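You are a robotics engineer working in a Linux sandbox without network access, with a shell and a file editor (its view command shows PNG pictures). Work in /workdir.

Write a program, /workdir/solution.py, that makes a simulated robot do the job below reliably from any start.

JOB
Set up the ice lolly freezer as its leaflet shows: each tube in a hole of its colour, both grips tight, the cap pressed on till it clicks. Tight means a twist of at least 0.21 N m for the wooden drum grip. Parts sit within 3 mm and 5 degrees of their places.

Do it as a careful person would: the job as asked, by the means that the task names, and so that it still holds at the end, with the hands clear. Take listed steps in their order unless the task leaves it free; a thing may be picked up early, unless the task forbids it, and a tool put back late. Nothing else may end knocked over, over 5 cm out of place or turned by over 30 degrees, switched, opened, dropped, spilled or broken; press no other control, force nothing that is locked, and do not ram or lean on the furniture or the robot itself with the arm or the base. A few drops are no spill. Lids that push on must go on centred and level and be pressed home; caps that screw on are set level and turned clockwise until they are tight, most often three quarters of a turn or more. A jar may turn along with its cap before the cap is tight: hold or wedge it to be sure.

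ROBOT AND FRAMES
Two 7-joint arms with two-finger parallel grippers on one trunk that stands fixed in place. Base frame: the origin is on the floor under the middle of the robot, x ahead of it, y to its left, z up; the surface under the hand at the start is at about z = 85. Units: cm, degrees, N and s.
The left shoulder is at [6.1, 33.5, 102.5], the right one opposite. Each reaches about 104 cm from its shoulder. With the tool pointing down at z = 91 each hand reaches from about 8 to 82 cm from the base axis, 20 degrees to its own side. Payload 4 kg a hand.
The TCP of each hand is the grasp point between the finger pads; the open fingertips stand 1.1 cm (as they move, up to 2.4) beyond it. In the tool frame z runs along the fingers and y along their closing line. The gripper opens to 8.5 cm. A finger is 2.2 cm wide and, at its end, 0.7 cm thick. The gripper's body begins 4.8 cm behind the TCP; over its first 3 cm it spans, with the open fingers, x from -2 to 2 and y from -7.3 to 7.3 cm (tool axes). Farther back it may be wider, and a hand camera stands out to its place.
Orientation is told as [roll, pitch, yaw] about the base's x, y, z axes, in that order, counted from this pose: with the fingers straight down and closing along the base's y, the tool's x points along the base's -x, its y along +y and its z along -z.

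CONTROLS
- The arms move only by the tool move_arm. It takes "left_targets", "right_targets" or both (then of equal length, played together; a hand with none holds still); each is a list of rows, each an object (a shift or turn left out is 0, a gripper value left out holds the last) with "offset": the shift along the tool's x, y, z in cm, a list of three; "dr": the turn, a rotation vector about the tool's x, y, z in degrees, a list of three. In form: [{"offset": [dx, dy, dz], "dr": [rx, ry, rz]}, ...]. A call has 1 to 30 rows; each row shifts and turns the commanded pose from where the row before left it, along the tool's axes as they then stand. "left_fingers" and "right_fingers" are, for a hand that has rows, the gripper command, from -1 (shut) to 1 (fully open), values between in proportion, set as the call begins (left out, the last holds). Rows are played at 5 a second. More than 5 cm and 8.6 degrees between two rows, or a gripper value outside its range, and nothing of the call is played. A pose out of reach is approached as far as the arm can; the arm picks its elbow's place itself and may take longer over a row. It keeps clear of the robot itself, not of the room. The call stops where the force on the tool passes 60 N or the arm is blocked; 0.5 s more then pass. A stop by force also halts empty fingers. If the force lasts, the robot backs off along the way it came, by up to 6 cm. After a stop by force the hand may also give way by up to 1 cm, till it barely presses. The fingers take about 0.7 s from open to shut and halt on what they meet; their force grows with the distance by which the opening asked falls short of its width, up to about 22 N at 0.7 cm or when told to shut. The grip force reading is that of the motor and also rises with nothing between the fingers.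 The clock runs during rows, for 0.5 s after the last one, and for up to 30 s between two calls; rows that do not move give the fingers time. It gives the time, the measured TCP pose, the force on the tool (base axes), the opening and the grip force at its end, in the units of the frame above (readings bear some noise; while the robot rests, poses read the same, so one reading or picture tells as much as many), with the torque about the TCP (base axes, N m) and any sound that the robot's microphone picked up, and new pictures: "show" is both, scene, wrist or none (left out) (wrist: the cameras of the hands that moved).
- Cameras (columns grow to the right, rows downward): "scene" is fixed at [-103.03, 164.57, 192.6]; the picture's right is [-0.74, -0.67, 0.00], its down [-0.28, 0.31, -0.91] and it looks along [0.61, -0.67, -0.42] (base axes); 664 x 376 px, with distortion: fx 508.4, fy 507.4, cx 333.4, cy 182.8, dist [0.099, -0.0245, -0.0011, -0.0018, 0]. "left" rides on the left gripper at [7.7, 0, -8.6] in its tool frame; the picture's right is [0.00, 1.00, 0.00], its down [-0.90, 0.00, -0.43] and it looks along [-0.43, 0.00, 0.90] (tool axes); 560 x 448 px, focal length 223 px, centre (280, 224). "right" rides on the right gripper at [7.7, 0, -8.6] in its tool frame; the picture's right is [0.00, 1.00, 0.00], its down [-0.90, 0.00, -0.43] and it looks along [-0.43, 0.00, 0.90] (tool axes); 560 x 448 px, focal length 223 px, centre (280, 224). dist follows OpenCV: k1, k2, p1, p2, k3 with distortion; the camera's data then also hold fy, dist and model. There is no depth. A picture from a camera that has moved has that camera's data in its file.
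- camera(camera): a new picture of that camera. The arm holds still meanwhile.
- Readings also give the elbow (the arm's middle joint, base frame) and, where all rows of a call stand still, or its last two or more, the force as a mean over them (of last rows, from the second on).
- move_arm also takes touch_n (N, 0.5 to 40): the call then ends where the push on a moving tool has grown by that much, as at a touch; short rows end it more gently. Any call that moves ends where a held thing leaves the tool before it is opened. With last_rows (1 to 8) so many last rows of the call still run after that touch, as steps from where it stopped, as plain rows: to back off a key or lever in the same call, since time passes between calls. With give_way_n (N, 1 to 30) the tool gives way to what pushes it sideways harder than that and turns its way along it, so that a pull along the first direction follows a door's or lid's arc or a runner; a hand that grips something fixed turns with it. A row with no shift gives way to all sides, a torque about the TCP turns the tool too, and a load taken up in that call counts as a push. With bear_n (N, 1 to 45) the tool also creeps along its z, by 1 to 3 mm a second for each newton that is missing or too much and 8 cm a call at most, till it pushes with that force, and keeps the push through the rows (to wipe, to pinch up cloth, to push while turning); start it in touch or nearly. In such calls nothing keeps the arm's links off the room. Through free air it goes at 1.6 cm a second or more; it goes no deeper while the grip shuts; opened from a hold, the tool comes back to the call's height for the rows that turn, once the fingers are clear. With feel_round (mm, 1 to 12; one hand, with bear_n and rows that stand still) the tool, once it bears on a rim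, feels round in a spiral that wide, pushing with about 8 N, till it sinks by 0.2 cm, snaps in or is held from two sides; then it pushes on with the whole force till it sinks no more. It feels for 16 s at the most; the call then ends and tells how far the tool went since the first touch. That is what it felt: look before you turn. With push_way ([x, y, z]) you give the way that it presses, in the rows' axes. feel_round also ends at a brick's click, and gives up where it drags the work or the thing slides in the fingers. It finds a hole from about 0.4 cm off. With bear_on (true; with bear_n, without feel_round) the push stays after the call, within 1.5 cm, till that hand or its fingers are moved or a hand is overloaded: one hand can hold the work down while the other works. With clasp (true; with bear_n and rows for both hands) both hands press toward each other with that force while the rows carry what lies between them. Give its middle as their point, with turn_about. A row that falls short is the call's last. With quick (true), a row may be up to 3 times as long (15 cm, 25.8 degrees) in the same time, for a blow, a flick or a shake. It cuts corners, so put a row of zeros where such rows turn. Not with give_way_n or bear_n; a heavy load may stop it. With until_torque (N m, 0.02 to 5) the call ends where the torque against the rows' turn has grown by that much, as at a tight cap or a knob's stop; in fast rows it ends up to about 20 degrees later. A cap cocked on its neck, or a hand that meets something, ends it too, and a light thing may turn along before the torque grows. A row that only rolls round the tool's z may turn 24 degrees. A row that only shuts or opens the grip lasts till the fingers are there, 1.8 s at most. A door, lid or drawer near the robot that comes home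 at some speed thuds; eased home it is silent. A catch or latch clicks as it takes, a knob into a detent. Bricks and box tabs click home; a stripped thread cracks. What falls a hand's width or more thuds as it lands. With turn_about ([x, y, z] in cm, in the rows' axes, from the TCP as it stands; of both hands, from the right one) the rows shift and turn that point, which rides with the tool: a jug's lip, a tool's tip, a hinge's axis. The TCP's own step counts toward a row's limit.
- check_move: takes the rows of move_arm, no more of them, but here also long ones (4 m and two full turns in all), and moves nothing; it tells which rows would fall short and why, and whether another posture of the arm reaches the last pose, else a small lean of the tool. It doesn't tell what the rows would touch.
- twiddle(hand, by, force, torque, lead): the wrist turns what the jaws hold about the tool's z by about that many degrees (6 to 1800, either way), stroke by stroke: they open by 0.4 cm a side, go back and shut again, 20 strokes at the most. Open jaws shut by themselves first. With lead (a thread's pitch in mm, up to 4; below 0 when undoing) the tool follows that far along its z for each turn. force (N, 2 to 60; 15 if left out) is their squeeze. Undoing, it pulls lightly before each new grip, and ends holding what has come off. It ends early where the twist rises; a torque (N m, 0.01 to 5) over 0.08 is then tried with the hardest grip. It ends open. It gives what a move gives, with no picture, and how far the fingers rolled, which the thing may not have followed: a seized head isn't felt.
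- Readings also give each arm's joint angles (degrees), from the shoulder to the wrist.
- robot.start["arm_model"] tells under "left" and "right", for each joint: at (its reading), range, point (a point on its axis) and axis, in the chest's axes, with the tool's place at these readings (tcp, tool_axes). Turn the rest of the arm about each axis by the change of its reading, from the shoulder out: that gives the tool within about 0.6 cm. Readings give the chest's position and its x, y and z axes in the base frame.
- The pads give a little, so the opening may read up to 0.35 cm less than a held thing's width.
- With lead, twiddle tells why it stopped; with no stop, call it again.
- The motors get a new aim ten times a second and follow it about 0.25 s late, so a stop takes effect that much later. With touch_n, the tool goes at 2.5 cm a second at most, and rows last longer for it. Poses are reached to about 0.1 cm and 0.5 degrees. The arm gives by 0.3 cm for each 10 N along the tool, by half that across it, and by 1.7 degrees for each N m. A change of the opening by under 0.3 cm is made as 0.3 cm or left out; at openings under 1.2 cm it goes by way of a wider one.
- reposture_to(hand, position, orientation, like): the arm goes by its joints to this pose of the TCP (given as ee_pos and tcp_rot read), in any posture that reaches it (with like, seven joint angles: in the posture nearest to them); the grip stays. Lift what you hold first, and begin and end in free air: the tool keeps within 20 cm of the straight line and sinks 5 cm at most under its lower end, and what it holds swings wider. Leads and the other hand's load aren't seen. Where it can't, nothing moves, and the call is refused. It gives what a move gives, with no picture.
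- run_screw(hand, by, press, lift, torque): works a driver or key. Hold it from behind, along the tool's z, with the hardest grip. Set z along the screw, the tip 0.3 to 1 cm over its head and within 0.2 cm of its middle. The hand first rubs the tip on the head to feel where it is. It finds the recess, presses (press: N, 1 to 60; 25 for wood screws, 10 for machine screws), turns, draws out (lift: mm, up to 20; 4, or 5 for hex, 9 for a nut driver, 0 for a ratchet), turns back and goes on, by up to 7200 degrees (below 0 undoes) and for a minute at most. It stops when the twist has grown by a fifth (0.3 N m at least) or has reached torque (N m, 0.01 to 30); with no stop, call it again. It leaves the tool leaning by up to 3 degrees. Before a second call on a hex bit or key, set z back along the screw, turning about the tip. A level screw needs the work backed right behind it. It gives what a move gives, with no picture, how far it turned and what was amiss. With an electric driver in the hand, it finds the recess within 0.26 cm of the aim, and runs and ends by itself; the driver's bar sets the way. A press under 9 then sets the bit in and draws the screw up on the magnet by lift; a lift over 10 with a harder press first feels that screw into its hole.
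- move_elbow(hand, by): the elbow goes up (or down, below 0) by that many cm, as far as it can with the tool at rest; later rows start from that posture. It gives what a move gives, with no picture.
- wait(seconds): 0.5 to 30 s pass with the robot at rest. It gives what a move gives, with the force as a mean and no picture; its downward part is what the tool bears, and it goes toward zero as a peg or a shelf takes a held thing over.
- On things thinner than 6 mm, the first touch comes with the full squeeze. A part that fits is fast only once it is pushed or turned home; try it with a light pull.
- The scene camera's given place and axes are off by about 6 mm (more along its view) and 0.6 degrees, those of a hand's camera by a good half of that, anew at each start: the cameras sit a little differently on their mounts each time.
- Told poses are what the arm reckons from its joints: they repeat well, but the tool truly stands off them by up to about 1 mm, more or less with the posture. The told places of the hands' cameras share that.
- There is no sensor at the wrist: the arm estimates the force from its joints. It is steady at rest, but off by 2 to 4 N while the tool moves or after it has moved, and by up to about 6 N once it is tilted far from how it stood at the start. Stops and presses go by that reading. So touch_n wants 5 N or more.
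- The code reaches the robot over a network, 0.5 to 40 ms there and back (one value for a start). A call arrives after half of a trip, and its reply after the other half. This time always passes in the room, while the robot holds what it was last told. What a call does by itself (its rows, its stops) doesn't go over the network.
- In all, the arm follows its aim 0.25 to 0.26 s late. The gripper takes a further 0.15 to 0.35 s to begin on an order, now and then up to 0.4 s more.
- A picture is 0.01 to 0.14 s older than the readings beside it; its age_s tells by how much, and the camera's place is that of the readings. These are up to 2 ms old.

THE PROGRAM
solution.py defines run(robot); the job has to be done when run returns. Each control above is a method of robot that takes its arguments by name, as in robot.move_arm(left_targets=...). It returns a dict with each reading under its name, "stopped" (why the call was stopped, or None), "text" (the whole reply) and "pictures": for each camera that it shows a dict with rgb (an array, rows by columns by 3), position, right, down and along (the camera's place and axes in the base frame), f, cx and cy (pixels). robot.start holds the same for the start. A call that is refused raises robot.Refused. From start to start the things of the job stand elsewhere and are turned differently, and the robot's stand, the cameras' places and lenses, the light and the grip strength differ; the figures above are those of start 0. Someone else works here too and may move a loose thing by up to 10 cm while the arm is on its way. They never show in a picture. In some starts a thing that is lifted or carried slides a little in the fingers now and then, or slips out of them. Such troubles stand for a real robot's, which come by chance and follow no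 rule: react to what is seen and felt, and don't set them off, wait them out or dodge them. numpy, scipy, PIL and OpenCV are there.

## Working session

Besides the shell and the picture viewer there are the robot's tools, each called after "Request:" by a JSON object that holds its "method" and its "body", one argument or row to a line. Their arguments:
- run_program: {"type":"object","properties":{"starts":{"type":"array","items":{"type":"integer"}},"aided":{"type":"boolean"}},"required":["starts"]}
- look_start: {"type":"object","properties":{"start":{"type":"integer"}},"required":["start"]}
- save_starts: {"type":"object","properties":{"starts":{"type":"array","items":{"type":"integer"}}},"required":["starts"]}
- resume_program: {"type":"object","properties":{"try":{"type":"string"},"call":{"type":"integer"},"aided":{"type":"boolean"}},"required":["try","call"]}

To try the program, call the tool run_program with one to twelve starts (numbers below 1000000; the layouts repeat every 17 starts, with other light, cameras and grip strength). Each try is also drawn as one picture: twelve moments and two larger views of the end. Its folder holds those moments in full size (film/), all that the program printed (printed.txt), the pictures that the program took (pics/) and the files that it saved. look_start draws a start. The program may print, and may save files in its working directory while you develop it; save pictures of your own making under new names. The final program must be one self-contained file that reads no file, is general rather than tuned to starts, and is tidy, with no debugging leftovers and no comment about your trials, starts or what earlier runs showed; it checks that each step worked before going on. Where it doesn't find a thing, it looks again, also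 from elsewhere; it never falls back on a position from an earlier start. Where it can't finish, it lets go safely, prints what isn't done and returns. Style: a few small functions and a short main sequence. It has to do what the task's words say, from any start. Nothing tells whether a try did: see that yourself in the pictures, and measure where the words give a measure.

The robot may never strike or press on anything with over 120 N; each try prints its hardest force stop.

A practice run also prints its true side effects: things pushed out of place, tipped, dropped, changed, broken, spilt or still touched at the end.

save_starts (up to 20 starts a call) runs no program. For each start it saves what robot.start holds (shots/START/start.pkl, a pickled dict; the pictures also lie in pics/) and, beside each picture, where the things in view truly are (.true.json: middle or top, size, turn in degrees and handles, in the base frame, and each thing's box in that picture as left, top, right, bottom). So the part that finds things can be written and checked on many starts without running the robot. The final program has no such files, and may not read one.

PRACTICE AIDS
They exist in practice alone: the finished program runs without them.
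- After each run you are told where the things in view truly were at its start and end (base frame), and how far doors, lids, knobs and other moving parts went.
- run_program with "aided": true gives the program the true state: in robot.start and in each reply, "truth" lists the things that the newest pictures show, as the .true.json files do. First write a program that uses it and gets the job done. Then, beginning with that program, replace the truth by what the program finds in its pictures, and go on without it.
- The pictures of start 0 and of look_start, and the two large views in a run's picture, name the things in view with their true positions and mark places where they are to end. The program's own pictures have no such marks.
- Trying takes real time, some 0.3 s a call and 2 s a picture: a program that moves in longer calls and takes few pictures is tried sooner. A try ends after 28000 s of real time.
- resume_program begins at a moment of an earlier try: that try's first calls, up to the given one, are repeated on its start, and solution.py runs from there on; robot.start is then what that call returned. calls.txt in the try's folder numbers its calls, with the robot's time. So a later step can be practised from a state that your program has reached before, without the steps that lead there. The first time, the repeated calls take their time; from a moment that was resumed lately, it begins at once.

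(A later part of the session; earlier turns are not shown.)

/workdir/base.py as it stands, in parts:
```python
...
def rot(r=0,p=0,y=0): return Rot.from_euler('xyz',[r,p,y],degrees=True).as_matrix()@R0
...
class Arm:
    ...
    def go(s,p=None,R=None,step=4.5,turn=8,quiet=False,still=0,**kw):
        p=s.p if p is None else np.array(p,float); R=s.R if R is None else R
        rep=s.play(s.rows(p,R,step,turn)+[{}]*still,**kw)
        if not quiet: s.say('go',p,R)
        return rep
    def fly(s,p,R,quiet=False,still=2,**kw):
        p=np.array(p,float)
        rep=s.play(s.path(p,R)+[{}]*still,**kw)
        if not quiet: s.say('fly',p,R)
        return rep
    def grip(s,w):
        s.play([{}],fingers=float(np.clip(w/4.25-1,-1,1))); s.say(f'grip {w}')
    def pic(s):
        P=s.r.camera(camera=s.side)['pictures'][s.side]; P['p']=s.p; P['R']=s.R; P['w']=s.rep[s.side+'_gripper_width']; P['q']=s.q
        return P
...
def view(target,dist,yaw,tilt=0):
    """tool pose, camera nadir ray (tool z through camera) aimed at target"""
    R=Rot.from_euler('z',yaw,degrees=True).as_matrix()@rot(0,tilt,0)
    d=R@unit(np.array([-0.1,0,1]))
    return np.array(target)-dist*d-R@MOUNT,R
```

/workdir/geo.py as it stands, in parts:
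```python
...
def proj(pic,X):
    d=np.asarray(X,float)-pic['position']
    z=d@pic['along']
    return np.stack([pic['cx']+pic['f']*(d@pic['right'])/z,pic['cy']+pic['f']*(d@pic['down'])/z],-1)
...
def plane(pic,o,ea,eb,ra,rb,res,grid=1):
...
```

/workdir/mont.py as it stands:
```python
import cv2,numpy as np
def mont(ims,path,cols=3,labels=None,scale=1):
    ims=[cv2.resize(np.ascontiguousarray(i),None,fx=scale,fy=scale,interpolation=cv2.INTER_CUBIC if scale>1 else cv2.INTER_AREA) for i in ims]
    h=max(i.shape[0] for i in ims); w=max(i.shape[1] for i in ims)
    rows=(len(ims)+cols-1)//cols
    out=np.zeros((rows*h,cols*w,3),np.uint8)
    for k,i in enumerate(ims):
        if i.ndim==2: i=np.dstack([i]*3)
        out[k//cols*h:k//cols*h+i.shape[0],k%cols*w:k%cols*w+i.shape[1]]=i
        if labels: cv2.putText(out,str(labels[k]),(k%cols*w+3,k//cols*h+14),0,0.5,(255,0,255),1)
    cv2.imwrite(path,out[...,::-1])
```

View /workdir/v/a.png

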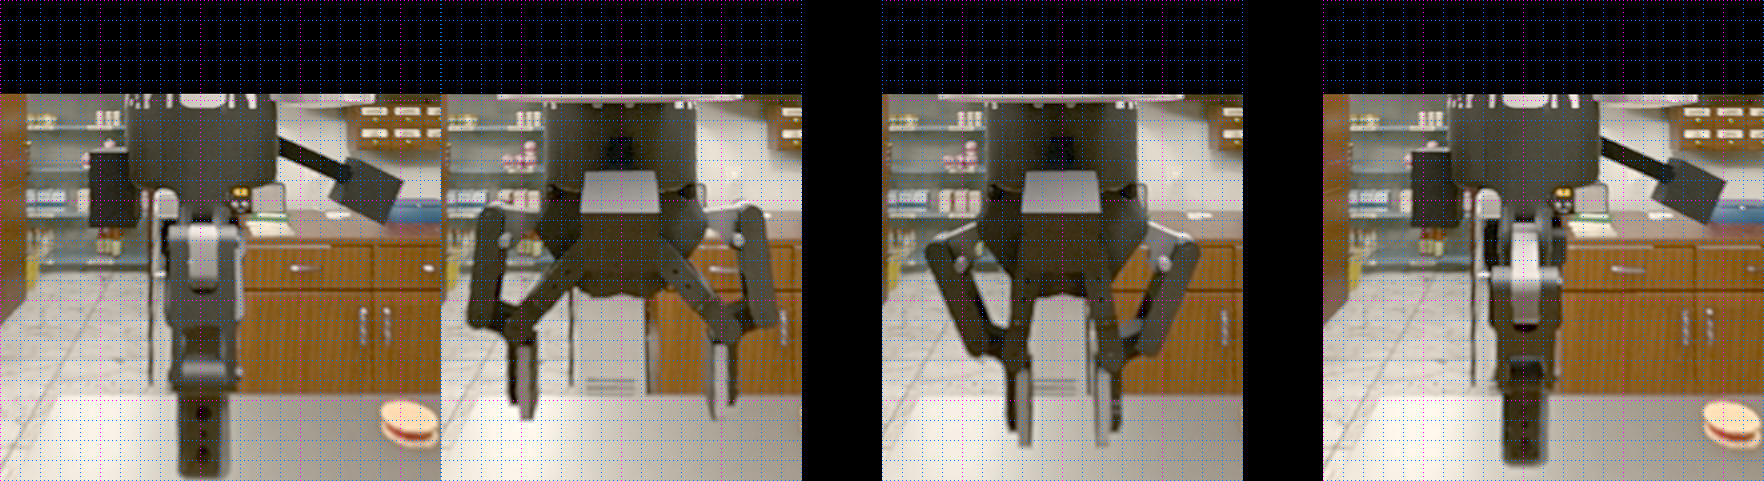

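```bash
cd /workdir; cat > cal0.py <<'E'
from geo import *
from scipy.spatial.transform import Rotation as Rot
from scipy.optimize import least_squares
from scipy.ndimage import map_coordinates
P=pickle.load(open('runs/006_start0/geo.pkl','rb'))
V=[P[f'cal{k}'] for k in range(8)]
def fix(pic,c):
    A=np.stack([pic['right'],pic['down'],pic['along']],-1)
    B=A@Rot.from_rotvec(c[3:6]).as_matrix()
    return dict(pic,position=pic['position']+A@c[:3],right=B[:,0],down=B[:,1],along=B[:,2])
def model(x):
    cx,cy,cz,yaw,Rh,Rr=x[:6]
    a=yaw+np.radians(15+30*np.arange(12)); t=np.radians(np.arange(40,321,20))
    ang=a[:,None]+t
    n=np.stack([np.cos(ang),np.sin(ang),0*ang],-1)
    c=np.array([cx,cy,cz])+Rh*np.stack([np.cos(a),np.sin(a),0*a],-1)
    return (c[:,None]+Rr*n).reshape(-1,3),n.reshape(-1,3)
def edges(pic,X,N,k):
    uv=proj(pic,X); T=np.cross(N,[0,0,1]); t=proj(pic,X+0.01*T)-uv; t/=np.linalg.norm(t,axis=1)[:,None]
    n=np.stack([t[:,1],-t[:,0]],-1); n*=np.sign(((proj(pic,X+0.01*N)-uv)*n).sum(1))[:,None]
    s=np.arange(-k-1,k+1.01,0.25); q=uv[:,None]+s[None,:,None]*n[:,None]
    im=pic['rgb'].astype(np.float32); ch=im.max(2)-im.min(2)
    v=cv2.remap(ch,q[...,0].astype(np.float32),q[...,1].astype(np.float32),cv2.INTER_CUBIC)
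    g=v[:,:-8]-v[:,8:]; i=g.argmax(1); ok=(g.max(1)>15)&(i>0)&(i<g.shape[1]-1)
    w=np.clip(g-0.6*g.max(1)[:,None],0,None); off=(w*s[4:-4]).sum(1)/(w.sum(1)+1e-9)
    return uv+off[:,None]*n,n,ok
x=np.array([40,46,86.1,-np.pi/2,7.3,1.75,0,0,0,0,0,0.])
for k in [5,3,2,2]:
    E=[edges(fix(p,x[6:]),*model(x),k) for p in V]
    def res(x):
        X,_=model(x)
        return np.concatenate([((proj(fix(p,x[6:]),X)-e)*n).sum(1)[ok] for p,(e,n,ok) in zip(V,E)])
    r=least_squares(res,x,loss='cauchy',f_scale=0.4); x=r.x
    print(x[:3].round(3),np.degrees(x[3]).round(2),x[4:6].round(3),x[6:9].round(3),np.degrees(x[9:]).round(2),np.median(abs(r.fun)).round(3),len(r.fun))
for p,(e,n,ok) in zip(V,E):
    f=lambda d:((proj(fix(p,x[6:]),model(np.r_[x[:4]+d,x[4:6]])[0])-e)*n).sum(1)[ok]
    r=least_squares(f,np.zeros(4),loss='cauchy',f_scale=0.4); print(r.x.round(3),np.median(abs(r.fun)).round(3))
pickle.dump(x[6:],open('calL0.pkl','wb'))
E
python3 cal0.py
```

```text
[40.476 46.074 86.041] -89.59 [8.168 1.861] [ 0.046  1.124 -2.526] [-0.46  0.09 -0.4 ] 0.728 979
[40.517 46.07  86.156] -90.14 [7.426 1.754] [0.145 0.525 0.157] [ 0.07 -0.3   0.05] 0.17 1426
[40.513 46.069 86.159] -90.13 [7.341 1.737] [0.147 0.414 0.461] [ 0.07 -0.3   0.03] 0.169 1440
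[40.513 46.069 86.159] -90.13 [7.345 1.738] [0.148 0.417 0.448] [ 0.07 -0.3   0.04] 0.171 1440
[-0.001  0.01   0.005  0.   ] 0.111
[ 0.022  0.021 -0.005  0.001] 0.115
[-0.014 -0.008  0.002 -0.   ] 0.138
[ 0.017 -0.018  0.021  0.   ] 0.111
[-0.019 -0.014 -0.017 -0.   ] 0.116
[ 0.013  0.008  0.009 -0.   ] 0.153
[-0.009  0.005 -0.02  -0.   ] 0.113
[-0.012 -0.02  -0.001  0.001] 0.225
```

```bash
cd /workdir; cat >> geo.py <<'E'
from scipy.spatial.transform import Rotation as Rot
from scipy.optimize import least_squares
def fix(pic,c):
    A=np.stack([pic['right'],pic['down'],pic['along']],-1)
    B=A@Rot.from_rotvec(c[3:6]).as_matrix()
    return dict(pic,position=pic['position']+A@c[:3],right=B[:,0],down=B[:,1],along=B[:,2])
def edges(pic,X,T,k):
    uv=proj(pic,X); t=proj(pic,X+0.01*T)-uv; t/=np.linalg.norm(t,axis=1)[:,None]
    n=np.stack([t[:,1],-t[:,0]],-1)
    s=np.arange(-k-1,k+1.01,0.25); q=uv[:,None]+s[None,:,None]*n[:,None]
    v=cv2.remap(pic['rgb'].astype(np.float32),q[...,0].astype(np.float32),q[...,1].astype(np.float32),cv2.INTER_CUBIC)
    g=np.linalg.norm(v[:,:-6]-v[:,6:],axis=2); i=g.argmax(1); ok=(g.max(1)>15)&(i>0)&(i<g.shape[1]-1)&(uv[:,1]>3)&(uv[:,0]>3)&(uv[:,0]<556)&(uv[:,1]<255)
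    w=np.clip(g-0.7*g.max(1)[:,None],0,None)*(abs(np.arange(g.shape[1])-i[:,None])<6); off=(w*s[3:-3]).sum(1)/(w.sum(1)+1e-9)
    return uv+off[:,None]*n,n,ok
def circle(V,x0,free=(0,1,2,3),ks=(3,2,1.5,1.5),arc=(0,360)):
    t=np.radians(np.linspace(*arc,72)); N=np.stack([np.cos(t),np.sin(t),0*t],-1); T=np.cross([0,0,1],N)
    x=np.array(x0,float); free=list(free)
    for k in ks:
        E=[edges(p,x[:3]+x[3]*N,T,k) for p in V]
        def res(d):
            y=x.copy(); y[free]=d
            return np.concatenate([((proj(p,y[:3]+y[3]*N)-e)*n).sum(1)[ok] for p,(e,n,ok) in zip(V,E)])
        r=least_squares(res,x[free],loss='cauchy',f_scale=0.3); x[free]=r.x
    return x.round(3),np.median(abs(r.fun)).round(2),len(r.fun)
E
cat > m1.py <<'E'
from geo import *
c=pickle.load(open('calL0.pkl','rb'))
P={k:fix(v[0],c) for k,v in pickle.load(open('runs/005_start0/geo.pkl','rb')).items()}
Q={k:fix(v,c) for k,v in pickle.load(open('runs/006_start0/geo.pkl','rb')).items()}
V=[Q[f'cal{k}'] for k in range(8)]
print('disc',circle(V,[40.5,46.07,86.15,10.3]))
print('earhole',circle([P['plate_ear'],P['plate_lo'],P['plate_hi']]+V,[40.5,59.1,86.15,0.5],(0,1,3)))
print('earhole',circle([P['plate_lo'],P['plate_hi']]+V,[40.5,33.05,86.15,0.5],(0,1,3)))
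print('ear',circle([P['plate_ear']],[40.5,59.1,86.15,1.5],(0,1,3),arc=(0,180)))
print('hole',circle([P['plate_ear']],[40.5-1.9,46.07+7.09,86.15,1.15],(0,1,3)),circle([P['plate_ear']],[40.5-1.9,46.07+7.09,86.15,1.25],(0,1,3),ks=(1,1)),circle([P['plate_ear']],[40.5-1.9,46.07+7.09,86.15,1.75],(0,1,3)))
print('collar in',circle([P['plate_lo'],P['plate_hi']]+V,[40.5,46.07,88.1,2.05]))
print('collar out',circle([P['plate_lo'],P['plate_hi']]+V,[40.5,46.07,88.1,2.5]))
print('cap',circle([P[k] for k in ['cap','basket','basket2','capside','stud2']],[24.9,43.9,87.6,2.35]))
print('basket in',circle([P[k] for k in ['basket','basket2']],[24.7,55.9,93.5,1.75]))
print('basket flange',circle([P[k] for k in ['basket']],[24.7,55.9,92.2,2.5],(0,1,2)))
print('rim',circle([P[k] for k in ['drum','holder','stud','stud2']],[35.5,18.05,97.8,10.2]))
print('rim in',circle([P[k] for k in ['drum','holder','stud','stud2']],[35.5,18.05,97.8,9.9]))
print('stud',circle([P[k] for k in ['stud','stud2']],[35.5,31.05,100,0.38]))
print('holder',circle([P[k] for k in ['holder']],[26.7,9.1,92,2.45],(0,1,3)))
ex,ey,ez=np.eye(3)
g=lambda p:dict(p,rgb=(255*(p['rgb']/255.)**0.8).astype(np.uint8))
mont([plane(P['basket2'],[24.7,55.9,85.8],np.array([0,-0.75,-0.66]),ex,(-10,3),(-5,5),0.025),plane(P['stud2'],[35.5,31.05,97.8],ex,ey,(-5,8),(-5,5),0.025),plane(P['stud'],[35.5,31.05,97.8],ex,ey,(-5,8),(-5,5),0.025),cv2.resize(P['capside']['rgb'][100:320,60:230],None,fx=2.35,fy=2.35,interpolation=cv2.INTER_CUBIC)],'v/a.png',4)
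E
python3 m1.py
```

```text
disc (array([40.527, 46.06 , 86.152, 10.369]), np.float64(0.19), 522)
earhole (array([40.535, 59.146, 86.15 ,  0.463]), np.float64(0.22), 589)
earhole (array([40.485, 33.008, 86.15 ,  0.476]), np.float64(0.2), 648)
ear (array([40.484, 59.125, 86.15 ,  1.517]), np.float64(0.06), 72)
hole (array([38.566, 53.107, 86.15 ,  1.192]), np.float64(0.07), 72) (array([38.584, 53.156, 86.15 ,  1.232]), np.float64(0.19), 60) (array([38.563, 53.099, 86.15 ,  1.769]), np.float64(0.08), 68)
collar in (array([40.506, 46.077, 88.154,  2.059]), np.float64(0.19), 720)
collar out (array([40.493, 46.092, 88.118,  2.519]), np.float64(0.23), 261)
cap (array([24.962, 43.964, 87.48 ,  2.367]), np.float64(0.38), 338)
basket in (array([24.677, 55.975, 93.717,  1.786]), np.float64(0.3), 125)
basket flange (array([24.658, 55.957, 92.301,  2.5  ]), np.float64(0.11), 72)
rim (array([35.515, 18.039, 97.627, 10.083]), np.float64(0.16), 95)
rim in (array([35.511, 18.043, 98.29 ,  9.787]), np.float64(0.16), 110)
stud (array([ 35.499,  31.04 , 100.154,   0.305]), np.float64(0.12), 117)
holder (array([26.619,  9.184, 92.   ,  2.457]), np.float64(0.13), 65)
```

View /workdir/v/a.png

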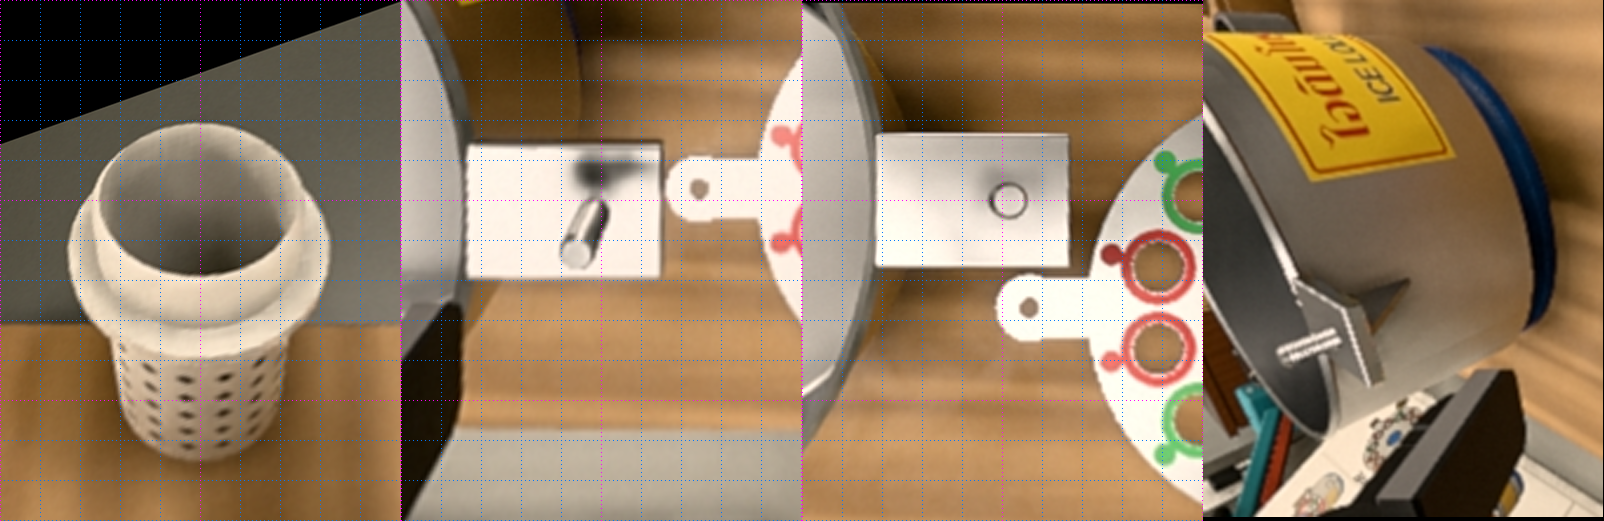

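```bash
cd /workdir; cat base.py > solution.py; cat >> solution.py <<'E'
def run(robot):
    L=Arm(robot,'left'); Rr=Arm(robot,'right')
    pics={}
    Rr.fly([34,-30,118],rot(0,0,-90))
    R=rot(0,0,180)
    L.fly([40.5,46.05,110],R); L.grip(6.5)
    L.go([40.5,46.05,92],R,still=1)
    L.go([40.5,46.05,88.6],R,touch_n=8,still=1)
    L.grip(0); pics['held0']=L.pic()
    L.go([40.5,46.05,106],R,still=3); pics['held1']=L.pic()
    L.go([35.5,18.03,106],R,still=3); pics['held2']=L.pic()
    L.go([35.5,18.03,103.3],R,still=3); pics['held3']=L.pic()
    L.go([35.5,18.03,99.8],R,step=0.2,touch_n=8); pics['held4']=L.pic()
    print(L.rep['text'])
    L.grip(6.5)
    L.go([35.5,18.03,112],R,still=2); pics['on']=L.pic()
    L.go([35.5,45,112],R)
    for k,(yaw,tilt) in enumerate([(-20,0),(-100,0),(-140,20),(-180,0),(-260,0),(-60,-20)]):
        Rr.fly(*view([35.5,16,98],22,yaw,tilt)); pics[f'cal{k}']=Rr.pic()
    for k,(t,d,yaw,tilt) in enumerate([([43,-9,88],26,-160,0),([43,-9,88],24,-60,0),([43,-9,88],24,-260,0),([28,-12,88],28,-160,0),([35,-27,86],24,-160,0),([49,-19,90],22,-160,25)]):
        Rr.fly(*view(t,d,yaw,tilt)); pics[f'r{k}']=Rr.pic()
    pickle.dump(pics,open('geo.pkl','wb'))
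E
```

```text
(no output)
```

Request:
{"method": "run_program", "body": {
  "starts": [0]
}}

```text
start 0: the program ran to its end; ended at 68 s after 43 calls; force stops 0; side effects: none; picture: runs/007_start0/film.png
truly, at the start (base frame, cm): ice lolly drum middle [34.9, 18.0, 92.9], turned -90.0 degrees; tube plate middle [40.5, 46.0, 86.9], turned -90.0 degrees; red lolly tube middle [23.0, -2.5, 91.3], turned -90.0 degrees; green lolly tube middle [28.0, -2.5, 91.3], turned -90.0 degrees; orange lolly tube middle [33.0, -2.5, 91.3], turned -90.0 degrees; orange lolly tube middle [45.0, -13.3, 91.3], turned -94.0 degrees; green lolly tube middle [25.9, -23.2, 90.5], turned -41.0 degrees; red lolly tube middle [38.0, -4.2, 91.3], turned -137.0 degrees; red lolly tube middle [42.0, -20.3, 91.3], turned -124.0 degrees; green lolly tube middle [23.0, -12.5, 91.3], turned 73.0 degrees; orange lolly tube middle [33.0, -12.5, 91.3], turned -90.0 degrees; orange lolly tube middle [35.2, -27.5, 86.3], turned 179.0 degrees; green lolly tube middle [28.0, -17.5, 91.3], turned -90.0 degrees; red lolly tube middle [23.0, -17.5, 91.3], turned -90.0 degrees; salt basket middle [24.7, 55.9, 89.6], turned -176.0 degrees; yellow stick cup middle [49.2, -18.9, 91.3], turned 37.0 degrees
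truly, at the end (base frame, cm): ice lolly drum middle [34.9, 18.0, 92.9], turned -90.0 degrees; tube plate middle [35.6, 18.0, 99.4], turned -90.0 degrees; red lolly tube middle [23.0, -2.5, 91.3], turned -90.0 degrees; green lolly tube middle [28.0, -2.5, 91.3], turned -90.0 degrees; orange lolly tube middle [33.0, -2.5, 91.3], turned -90.0 degrees; orange lolly tube middle [45.0, -13.3, 91.3], turned -94.0 degrees; green lolly tube middle [25.9, -23.2, 90.5], turned -41.0 degrees; red lolly tube middle [38.0, -4.2, 91.3], turned -137.0 degrees; red lolly tube middle [42.0, -20.3, 91.3], turned -124.0 degrees; green lolly tube middle [23.0, -12.5, 91.3], turned 73.0 degrees; orange lolly tube middle [33.0, -12.5, 91.3], turned -90.0 degrees; orange lolly tube middle [35.2, -27.5, 86.3], turned 179.0 degrees; green lolly tube middle [28.0, -17.5, 91.3], turned -90.0 degrees; red lolly tube middle [23.0, -17.5, 91.3], turned -90.0 degrees; salt basket middle [24.7, 55.9, 89.6], turned -176.0 degrees; yellow stick cup middle [49.2, -18.9, 91.3], turned 37.0 degrees
es: [17.4, -4.5, 10.3, 86.3, 0.8, 98.1, 83.1]
right_elbow: [3.13, -34.5, 144.39]
left joints allow a turn about the tool's z of: [210.0, -150.0]
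chest position: [0.01, -0.01, 102.49]
chest axes: [[1.0, 0.0, 0.0], [0.0, 1.0, 0.0], [0.0, 0.0, 1.0]]
stopped in row 15 (left hand): the force on the tool changed by as much as was asked; the commanded pose now lies on the row's line, as far along as the tool got
26.1 left grip 6.5 [ 35.59  18.04 101.09]  F [-0.4, -0.5, -0.1] w 6.57 0.1 q [ 16   6 -12 107   2  67 -28]  
27.6 left go [ 35.45  18.11 111.99] err [-0.05  0.08 -0.01] [ 0.  -0.1  0.1] F [-0.3, -0.2, -0.8] w 6.57 0.0 q [ 15   2 -12  90   1  87 -27]  
30.1 left go [ 35.52  44.94 111.96] err [ 0.02 -0.06 -0.04] [ 0.1  0.2 -0. ] F [-0.2, -0.6, 0.2] w 6.57 0.1 q [-9  0 14 93  0 87 22]  
33.6 right fly [ 40.67  14.18 111.36] err [-0.01  0.06  0.07] [-0.2  0.1 -0. ] F [0.7, -1.0, 1.7] w 8.51 0.0 q [ 51  43 -11  31   8 107 104]  
36.6 right fly [ 34.62  10.47 111.22] err [ 0.08 -0.1  -0.07] [ 0.1 -0.  -0.1] F [0.4, 2.2, 1.6] w 8.51 0.1 q [57 30  2 55 -1 96 24]  
38.9 right fly [ 27.99   9.82 108.69] err [-0.06  0.07  0.09] [ 0.1 -0.   0.3] F [-0.2, 0.5, 0.3] w 8.51 0.0 q [ 74  10   7  91   9  61 -30]  
41.2 right fly [ 30.03  15.96 111.18] err [ 0.04 -0.04 -0.11] [-0.1  0.1  0. ] F [0.2, 0.0, 0.2] w 8.51 0.1 q [ 70  34  15  48  -8  99 -59]  
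44.2 right fly [ 34.54  21.41 111.35] err [-0.   -0.02  0.06] [ 0.1 -0.1 -0.2] F [0.1, -0.2, 1.3] w 8.51 0.0 q [  65   52   25   13  -22  116 -139]  
48.7 right fly [ 35.05  17.12 111.83] err [-0.77  1.67 -0.54] [ 17.7 -13.8 -69.9] F [-0.4, 0.5, -0.1] w 8.51 0.1 q [ 69  48  24  21  -7 117  -8]  
51.3 right fly [ 37.96 -10.74 105.4 ] err [-0.24  0.01  0.13] [-0.1 -0.1 -0.4] F [0.1, 2.1, 0.4] w 8.51 0.1 q [58 12 30 93 -6 77 -8]  
54.9 right fly [ 45.73 -13.58 103.3 ] err [0.07 0.02 0.02] [-0.3  0.1  0.2] F [-0.1, 0.7, 0.4] w 8.51 0.0 q [ 38  19  17  86  -5  76 100]  
60.9 right fly [ 42.09  -3.8  103.33] err [ 0.01 -0.03  0.05] [ 0.1 -0.2 -0. ] F [0.4, -2.2, 0.5] w 8.51 0.1 q [ 75  29  58  83 -25  82 -96]  
64.4 right fly [ 23.39 -13.64 107.31] err [0.01 0.04 0.05] [-0.   0.1  0.1] F [1.2, -1.5, 0.1] w 8.51 0.0 q [ 96 -10  40 109   7  80 -38]  
66.2 right fly [ 29.95 -28.76 101.24] err [-0.06  0.06 -0.04] [-0.2  0.2  0.1] F [0.0, -0.1, 0.6] w 8.51 0.0 q [ 90 -21  60 120  19  72 -18]  
67.9 right fly [ 38.97 -22.67  99.77] err [-0.06 -0.04  0.05] [-0.   0.1 -0.1] F [1.0, 0.5, -1.9] w 8.51 0.0 q [ 86 -18  55 130  30  39 -29]
```

```bash
cd /workdir; head -11 runs/007_start0/printed.txt; python3 -c "
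from geo import *
P=pickle.load(open('runs/007_start0/geo.pkl','rb'))
n=['held0','held1','held2','held3','held4','on']
mont([P[k]['rgb'] for k in n],'v/a.png',3,n)
"
```

```text
3.4 right fly [ 33.94 -30.   117.97] err [-0.06  0.   -0.03] [ 0.  -0.1  0.2] F [0.6, 0.8, -1.0] w 8.51 0.1 q [17 -4 10 86  1 98 83]  
8.9 left fly [ 40.46  46.   110.05] err [-0.04 -0.05  0.05] [-0.  -0.1 -0.2] F [0.1, -1.3, 2.1] w 8.51 0.1 q [-12   7  10  89  -1  84  23]  
10.2 left grip 6.5 [ 40.46  45.99 110.05]  F [-0.1, -1.0, 2.1] w 6.53 0.0 q [-12   7  10  89  -1  84  23]  
11.9 left go [40.5  46.1  92.03] err [0.   0.05 0.03] [-0.1 -0.1  0.3] F [-0.2, 0.0, 0.6] w 6.53 0.2 q [-13  17  10 112  -4  51  25]  
14.0 left go [40.52 45.97 88.57] err [ 0.02 -0.08 -0.03] [-0.1 -0.1  0.2] F [-0.1, -0.7, 3.2] w 6.53 0.0 q [-14  20   9 115  -5  45  26]  
15.6 left grip 0 [40.51 45.99 88.57]  F [-0.1, -1.0, 2.9] w 5.02 22.1 q [-14  20   9 115  -5  45  25]  
17.6 left go [ 40.58  46.04 106.01] err [ 0.08 -0.01  0.01] [-0.1  0.1 -0.2] F [0.8, -0.6, -3.5] w 5.02 21.5 q [-13   9  10  95  -2  77  23]  
20.1 left go [ 35.47  18.06 105.91] err [-0.03  0.03 -0.09] [ 0.1  0.1 -0.1] F [-0.2, -0.8, -1.3] w 5.02 21.7 q [ 15   4 -12 100   1  76 -28]  
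21.4 left go [ 35.53  18.09 103.32] err [0.03 0.06 0.02] [ 0.1 -0.  -0.1] F [-0.8, -1.6, -2.3] w 5.02 22.0 q [ 15   5 -12 104   1  71 -28]  
25.0 left go [ 35.58  18.05 101.08] err [0.08 0.02 1.28] [ 0.  -0.1  0.1] F [-0.5, -0.4, -2.6] w 5.02 21.1 q [ 16   6 -12 107   2  67 -28] stopped in row 15 (left hand): the force on the tool changed by as much as was asked; the commanded pose now lies on the row's line, as far along as the tool got 
time: 25.0
```

View /workdir/v/a.png

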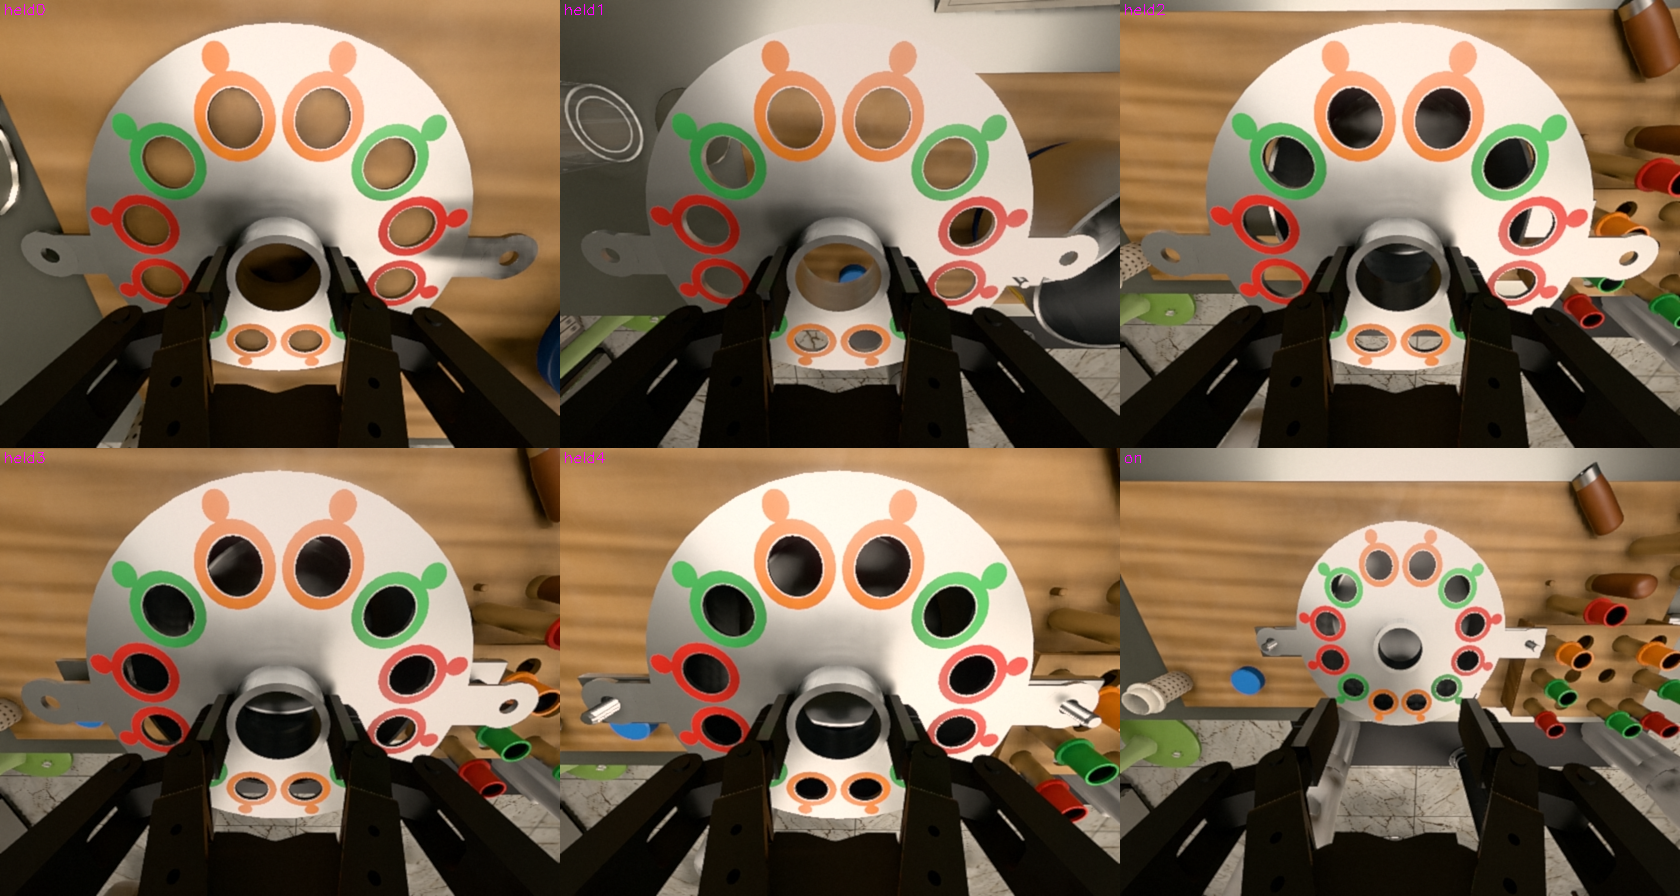

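```bash
cd /workdir; sed -e "s/006_start0/007_start0/; s/range(8)/range(6)/; s/x=np.array(\[40,46,86.1,/x=np.array([35.6,18,98.6,/; s/calL0/calR0/" cal0.py > cal1.py; python3 cal1.py; cat > m2.py <<'E'
from geo import *
c=pickle.load(open('calR0.pkl','rb'))
P={k:fix(v[0],c) for k,v in pickle.load(open('runs/005_start0/geo.pkl','rb')).items()}
Q={k:fix(v,c) for k,v in pickle.load(open('runs/007_start0/geo.pkl','rb')).items()}
ex,ey,ez=np.eye(3)
print('tube mouth',circle([P['grips2'],P['rack'],Q['r3'],Q['r0']],[33,-12.5,96.8,1.0]))
print('tube mouth',circle([P['grips2'],P['rack'],Q['r3'],Q['r0']],[33,-2.5,96.8,1.0]))
print('rack hole',circle([P['grips2'],P['rack'],Q['r3'],P['cup']],[33,-7.5,90,1.25],ks=(5,4,3,2,1.5)))
print('holder',circle([P['rack'],Q['cal1'],Q['cal2'],Q['r3']],[26.6,9.2,92,2.45],ks=(5,4,3,2,1.5)))
mont([plane(P['lying2'],[35.2,-27.5,86.3],ex,ey,(-2.5,2.5),(-6.5,6.5),0.02),plane(P['grips'],[47.5,-6.5,87],np.array([1,-1,0])/2**.5,np.array([1,1,0])/2**.5,(-2.5,2.5),(-6.5,6.5),0.02),
plane(P['cup'],[41,-10,89],ex,ez,(-2.5,2.5),(-6.5,6.5),0.02),plane(P['grips'],[41,-10,92],ex,ey,(-2.5,2.5),(-6.5,6.5),0.02),plane(Q['r5'],[49.2,-18.9,91.3],ey,ez,(-2.5,2.5),(-6.5,6.5),0.02),plane(P['cup'],[49.2,-18.9,91.3],ey,ez,(-2.5,2.5),(-6.5,6.5),0.02)],'v/a.png',2)
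mont([Q[k]['rgb'][:330] for k in ['r0','r2','r5']],'v/b.png',3)
E
python3 m2.py
```

```text
[35.579 17.913 98.57 ] -90.06 [7.289 1.722] [0.363 0.169 0.307] [ 0.04 -0.27 -0.61] 0.17 1035
[35.58  17.913 98.562] -90.1 [7.29  1.736] [0.338 0.161 0.315] [ 0.01 -0.22 -0.56] 0.132 1071
[35.58  17.913 98.562] -90.1 [7.29  1.736] [0.339 0.161 0.314] [ 0.01 -0.22 -0.56] 0.132 1071
[35.58  17.913 98.562] -90.1 [7.289 1.736] [0.338 0.161 0.315] [ 0.01 -0.22 -0.56] 0.131 1071
[ 0.001  0.007 -0.013 -0.   ] 0.157
[-0.01   0.001 -0.004  0.   ] 0.162
[ 0.002 -0.01   0.015  0.001] 0.153
[-0.001 -0.004 -0.017  0.   ] 0.127
[ 0.007  0.002 -0.001 -0.   ] 0.112
[ 0.002  0.006  0.025 -0.001] 0.083
tube mouth (array([ 32.975, -12.608,  96.723,   1.017]), np.float64(0.15), 216)
tube mouth (array([32.958, -2.611, 96.738,  1.006]), np.float64(0.2), 288)
rack hole (array([32.964, -7.619, 90.41 ,  1.195]), np.float64(0.13), 288)
holder (array([26.591,  9.109, 92.36 ,  2.224]), np.float64(0.42), 185)
```

View /workdir/v/a.png

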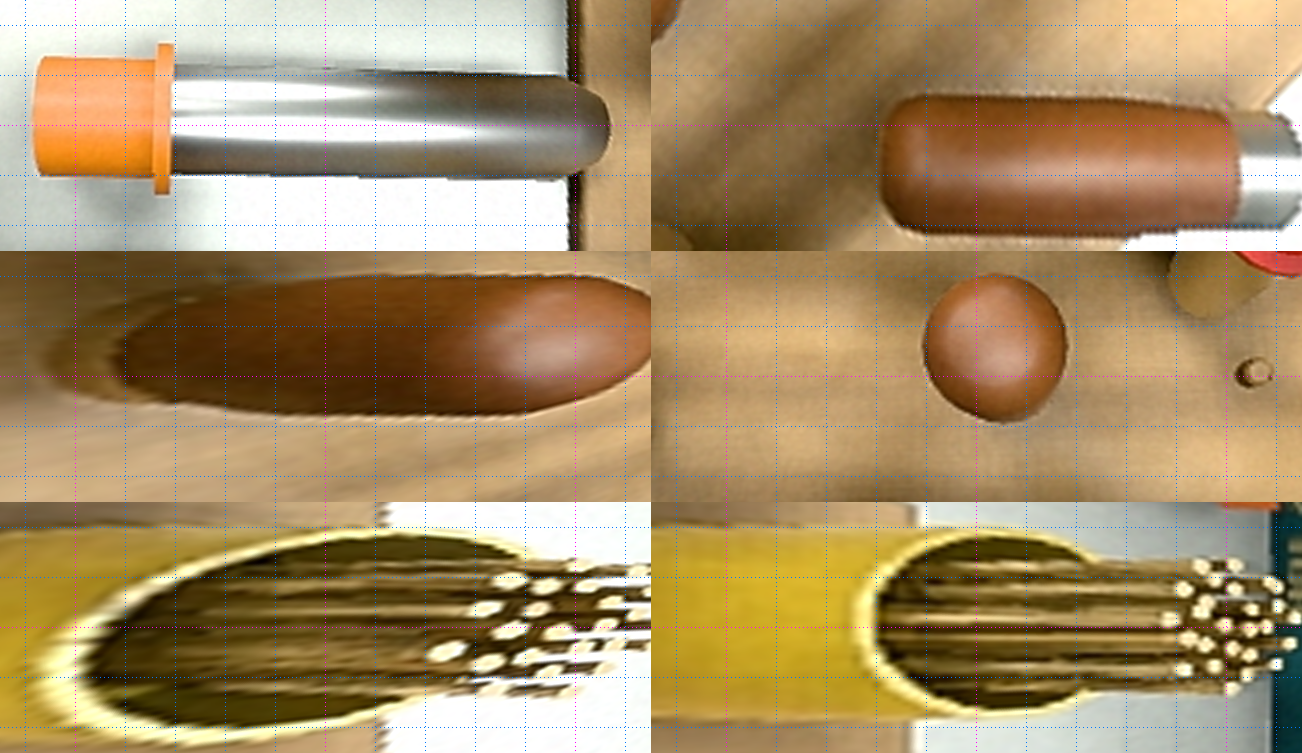

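View /workdir/v/b.png

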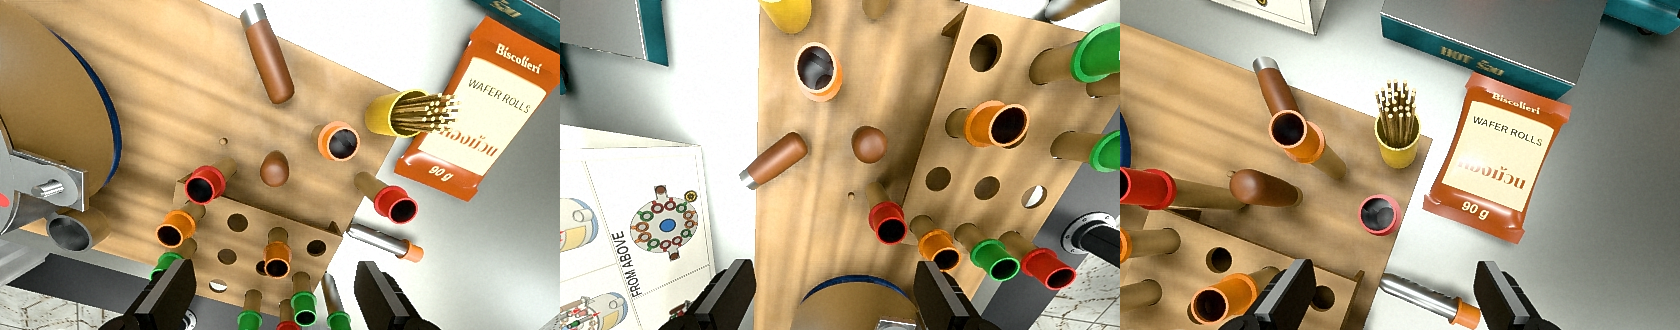

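```bash
cd /workdir; cat >> geo.py <<'E'
def unit(v): return v/np.linalg.norm(v,axis=-1,keepdims=True)
def outline(prof,c,a,cam,step=0.25):
    """occluding contour of a solid of revolution: points, surface normals"""
    prof=np.array(prof,float); d=np.diff(prof,axis=0); ang=np.unwrap(np.arctan2(d[:,0],-d[:,1]))
    S=[]
    for i in range(len(d)):
        n=int(np.ceil(np.linalg.norm(d[i])/step))
        for t in (np.arange(n)+.5)/n: S.append([*(prof[i]+t*d[i]),ang[i]])
        if i+1<len(d) and ang[i+1]<ang[i]:
            for b in np.arange(ang[i]-0.015,ang[i+1],-0.03): S.append([*prof[i+1],b])
    s,r,b=np.array(S).T; ns,nr=np.cos(b),np.sin(b)
    v=cam-c; cs=v@a; e1=v-cs*a; rho=np.linalg.norm(e1); e1/=rho; e2=np.cross(a,e1)
    co=(r+ns*(s-cs)/np.where(abs(nr)<1e-6,1e-6,nr))/rho; ok=abs(co)<1
    s,r,ns,nr,co=[np.tile(x[ok],2) for x in (s,r,ns,nr,co)]
    si=np.sqrt(1-co**2)*np.repeat([1,-1],ok.sum()); e=np.outer(co,e1)+np.outer(si,e2)
    return c+np.outer(s,a)+r[:,None]*e, np.outer(ns,a)+nr[:,None]*e, s, r
def fit_rev(V,prof,c,a,free,ks=(4,3,2,1.5),srange=(-1,99),draw=None):
    c=np.array(c,float);a=unit(np.array(a,float))
    for k in ks:
        rows=[];rhs=[];b1=unit(np.cross(a,[0.01,0.02,1]) if abs(a[2])<.9 else np.cross(a,[0,1,0]));b2=np.cross(a,b1);L=prof[-1][0]/2
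        for p in V:
            X,N,s,r=outline(prof,c,a,p['position']); m=(s>=srange[0])&(s<=srange[1]); X,N,s=X[m],N[m],s[m]
            T=unit(np.cross(N,X-p['position'])); e,n,ok=edges(p,X,T,k)
            uv=proj(p,X); J=np.stack([((proj(p,X+0.01*d)-uv)*n).sum(1)*100 for d in [*np.eye(3),np.outer(s-L,b1),np.outer(s-L,b2)]],1)
            rows.append(J[ok][:,free]); rhs.append(((e-uv)*n).sum(1)[ok])
        A=np.vstack(rows);b=np.concatenate(rhs); r=least_squares(lambda x:A@x-b,np.zeros(len(free)),loss='cauchy',f_scale=0.4)
        d=np.zeros(5); d[free]=r.x; mid=c+L*a+d[:3]; a=unit(a+d[3]*b1+d[4]*b2); c=mid-L*a
    return c,a,np.median(abs(r.fun))
def show(p,prof,c,a,z=5,half=45):
    X=outline(prof,c,a,p['position'])[0]; uv=proj(p,X); m=proj(p,c+a*prof[-1][0]/2).round()
    M=np.array([[z,0,z*(half-m[0])],[0,z,z*(half-m[1])]])
    im=cv2.warpAffine(p['rgb'],M,(2*half*z,)*2,flags=cv2.INTER_CUBIC)
    for q in uv@M[:,:2].T+M[:,2]: cv2.circle(im,tuple(q.round().astype(int).tolist()),1,(0,255,255),-1)
    return im
GRIP=[(0,0),(0,1.12),(1.2,1.12),(1.3,1.17),(3,1.33),(5,1.4),(7,1.4),(7.5,1.25),(7.85,0.9),(8,0.4),(8,0)]
E
cat > m3.py <<'E'
from geo import *
c=pickle.load(open('calR0.pkl','rb'))
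P={k:fix(v[0],c) for k,v in pickle.load(open('runs/005_start0/geo.pkl','rb')).items()}
Q={k:fix(v,c) for k,v in pickle.load(open('runs/007_start0/geo.pkl','rb')).items()}
print('stud',circle([Q[f'cal{k}'] for k in range(6)],[35.5,4.93,100.1,0.32],ks=(2,1.5,1)))
V=[P['grips'],P['cup'],Q['r0'],Q['r5']]
c1,a1,e=fit_rev(V+[Q['r2'],P['grips2']],GRIP,[40.5,-9.6,85.8],[0,0,1],[0,1,2]);print(c1,a1,e)
W=[P['grips'],Q['r0'],Q['r2'],Q['r1']]
c2,a2,e=fit_rev(W,GRIP,[52.3,-2.8,87.1],[-1,-1,0],[0,1,2,3,4],ks=(8,6,4,3,2,1.5));print(c2,a2,e)
mont([show(p,GRIP,c1,a1,4,55) for p in V]+[show(p,GRIP,c2,a2,4,55) for p in W],'v/a.png',4)
E
python3 m3.py
```

```text
stud (array([35.508,  4.841, 99.841,  0.339]), np.float64(0.24), 209)
[40.46539914 -9.59666239 85.65354052] [0. 0. 1.] 0.3119026592297184
[52.42372732 -2.87471689 86.90057682] [-0.72156643 -0.6917663   0.02830682] 0.24917928283986546
```

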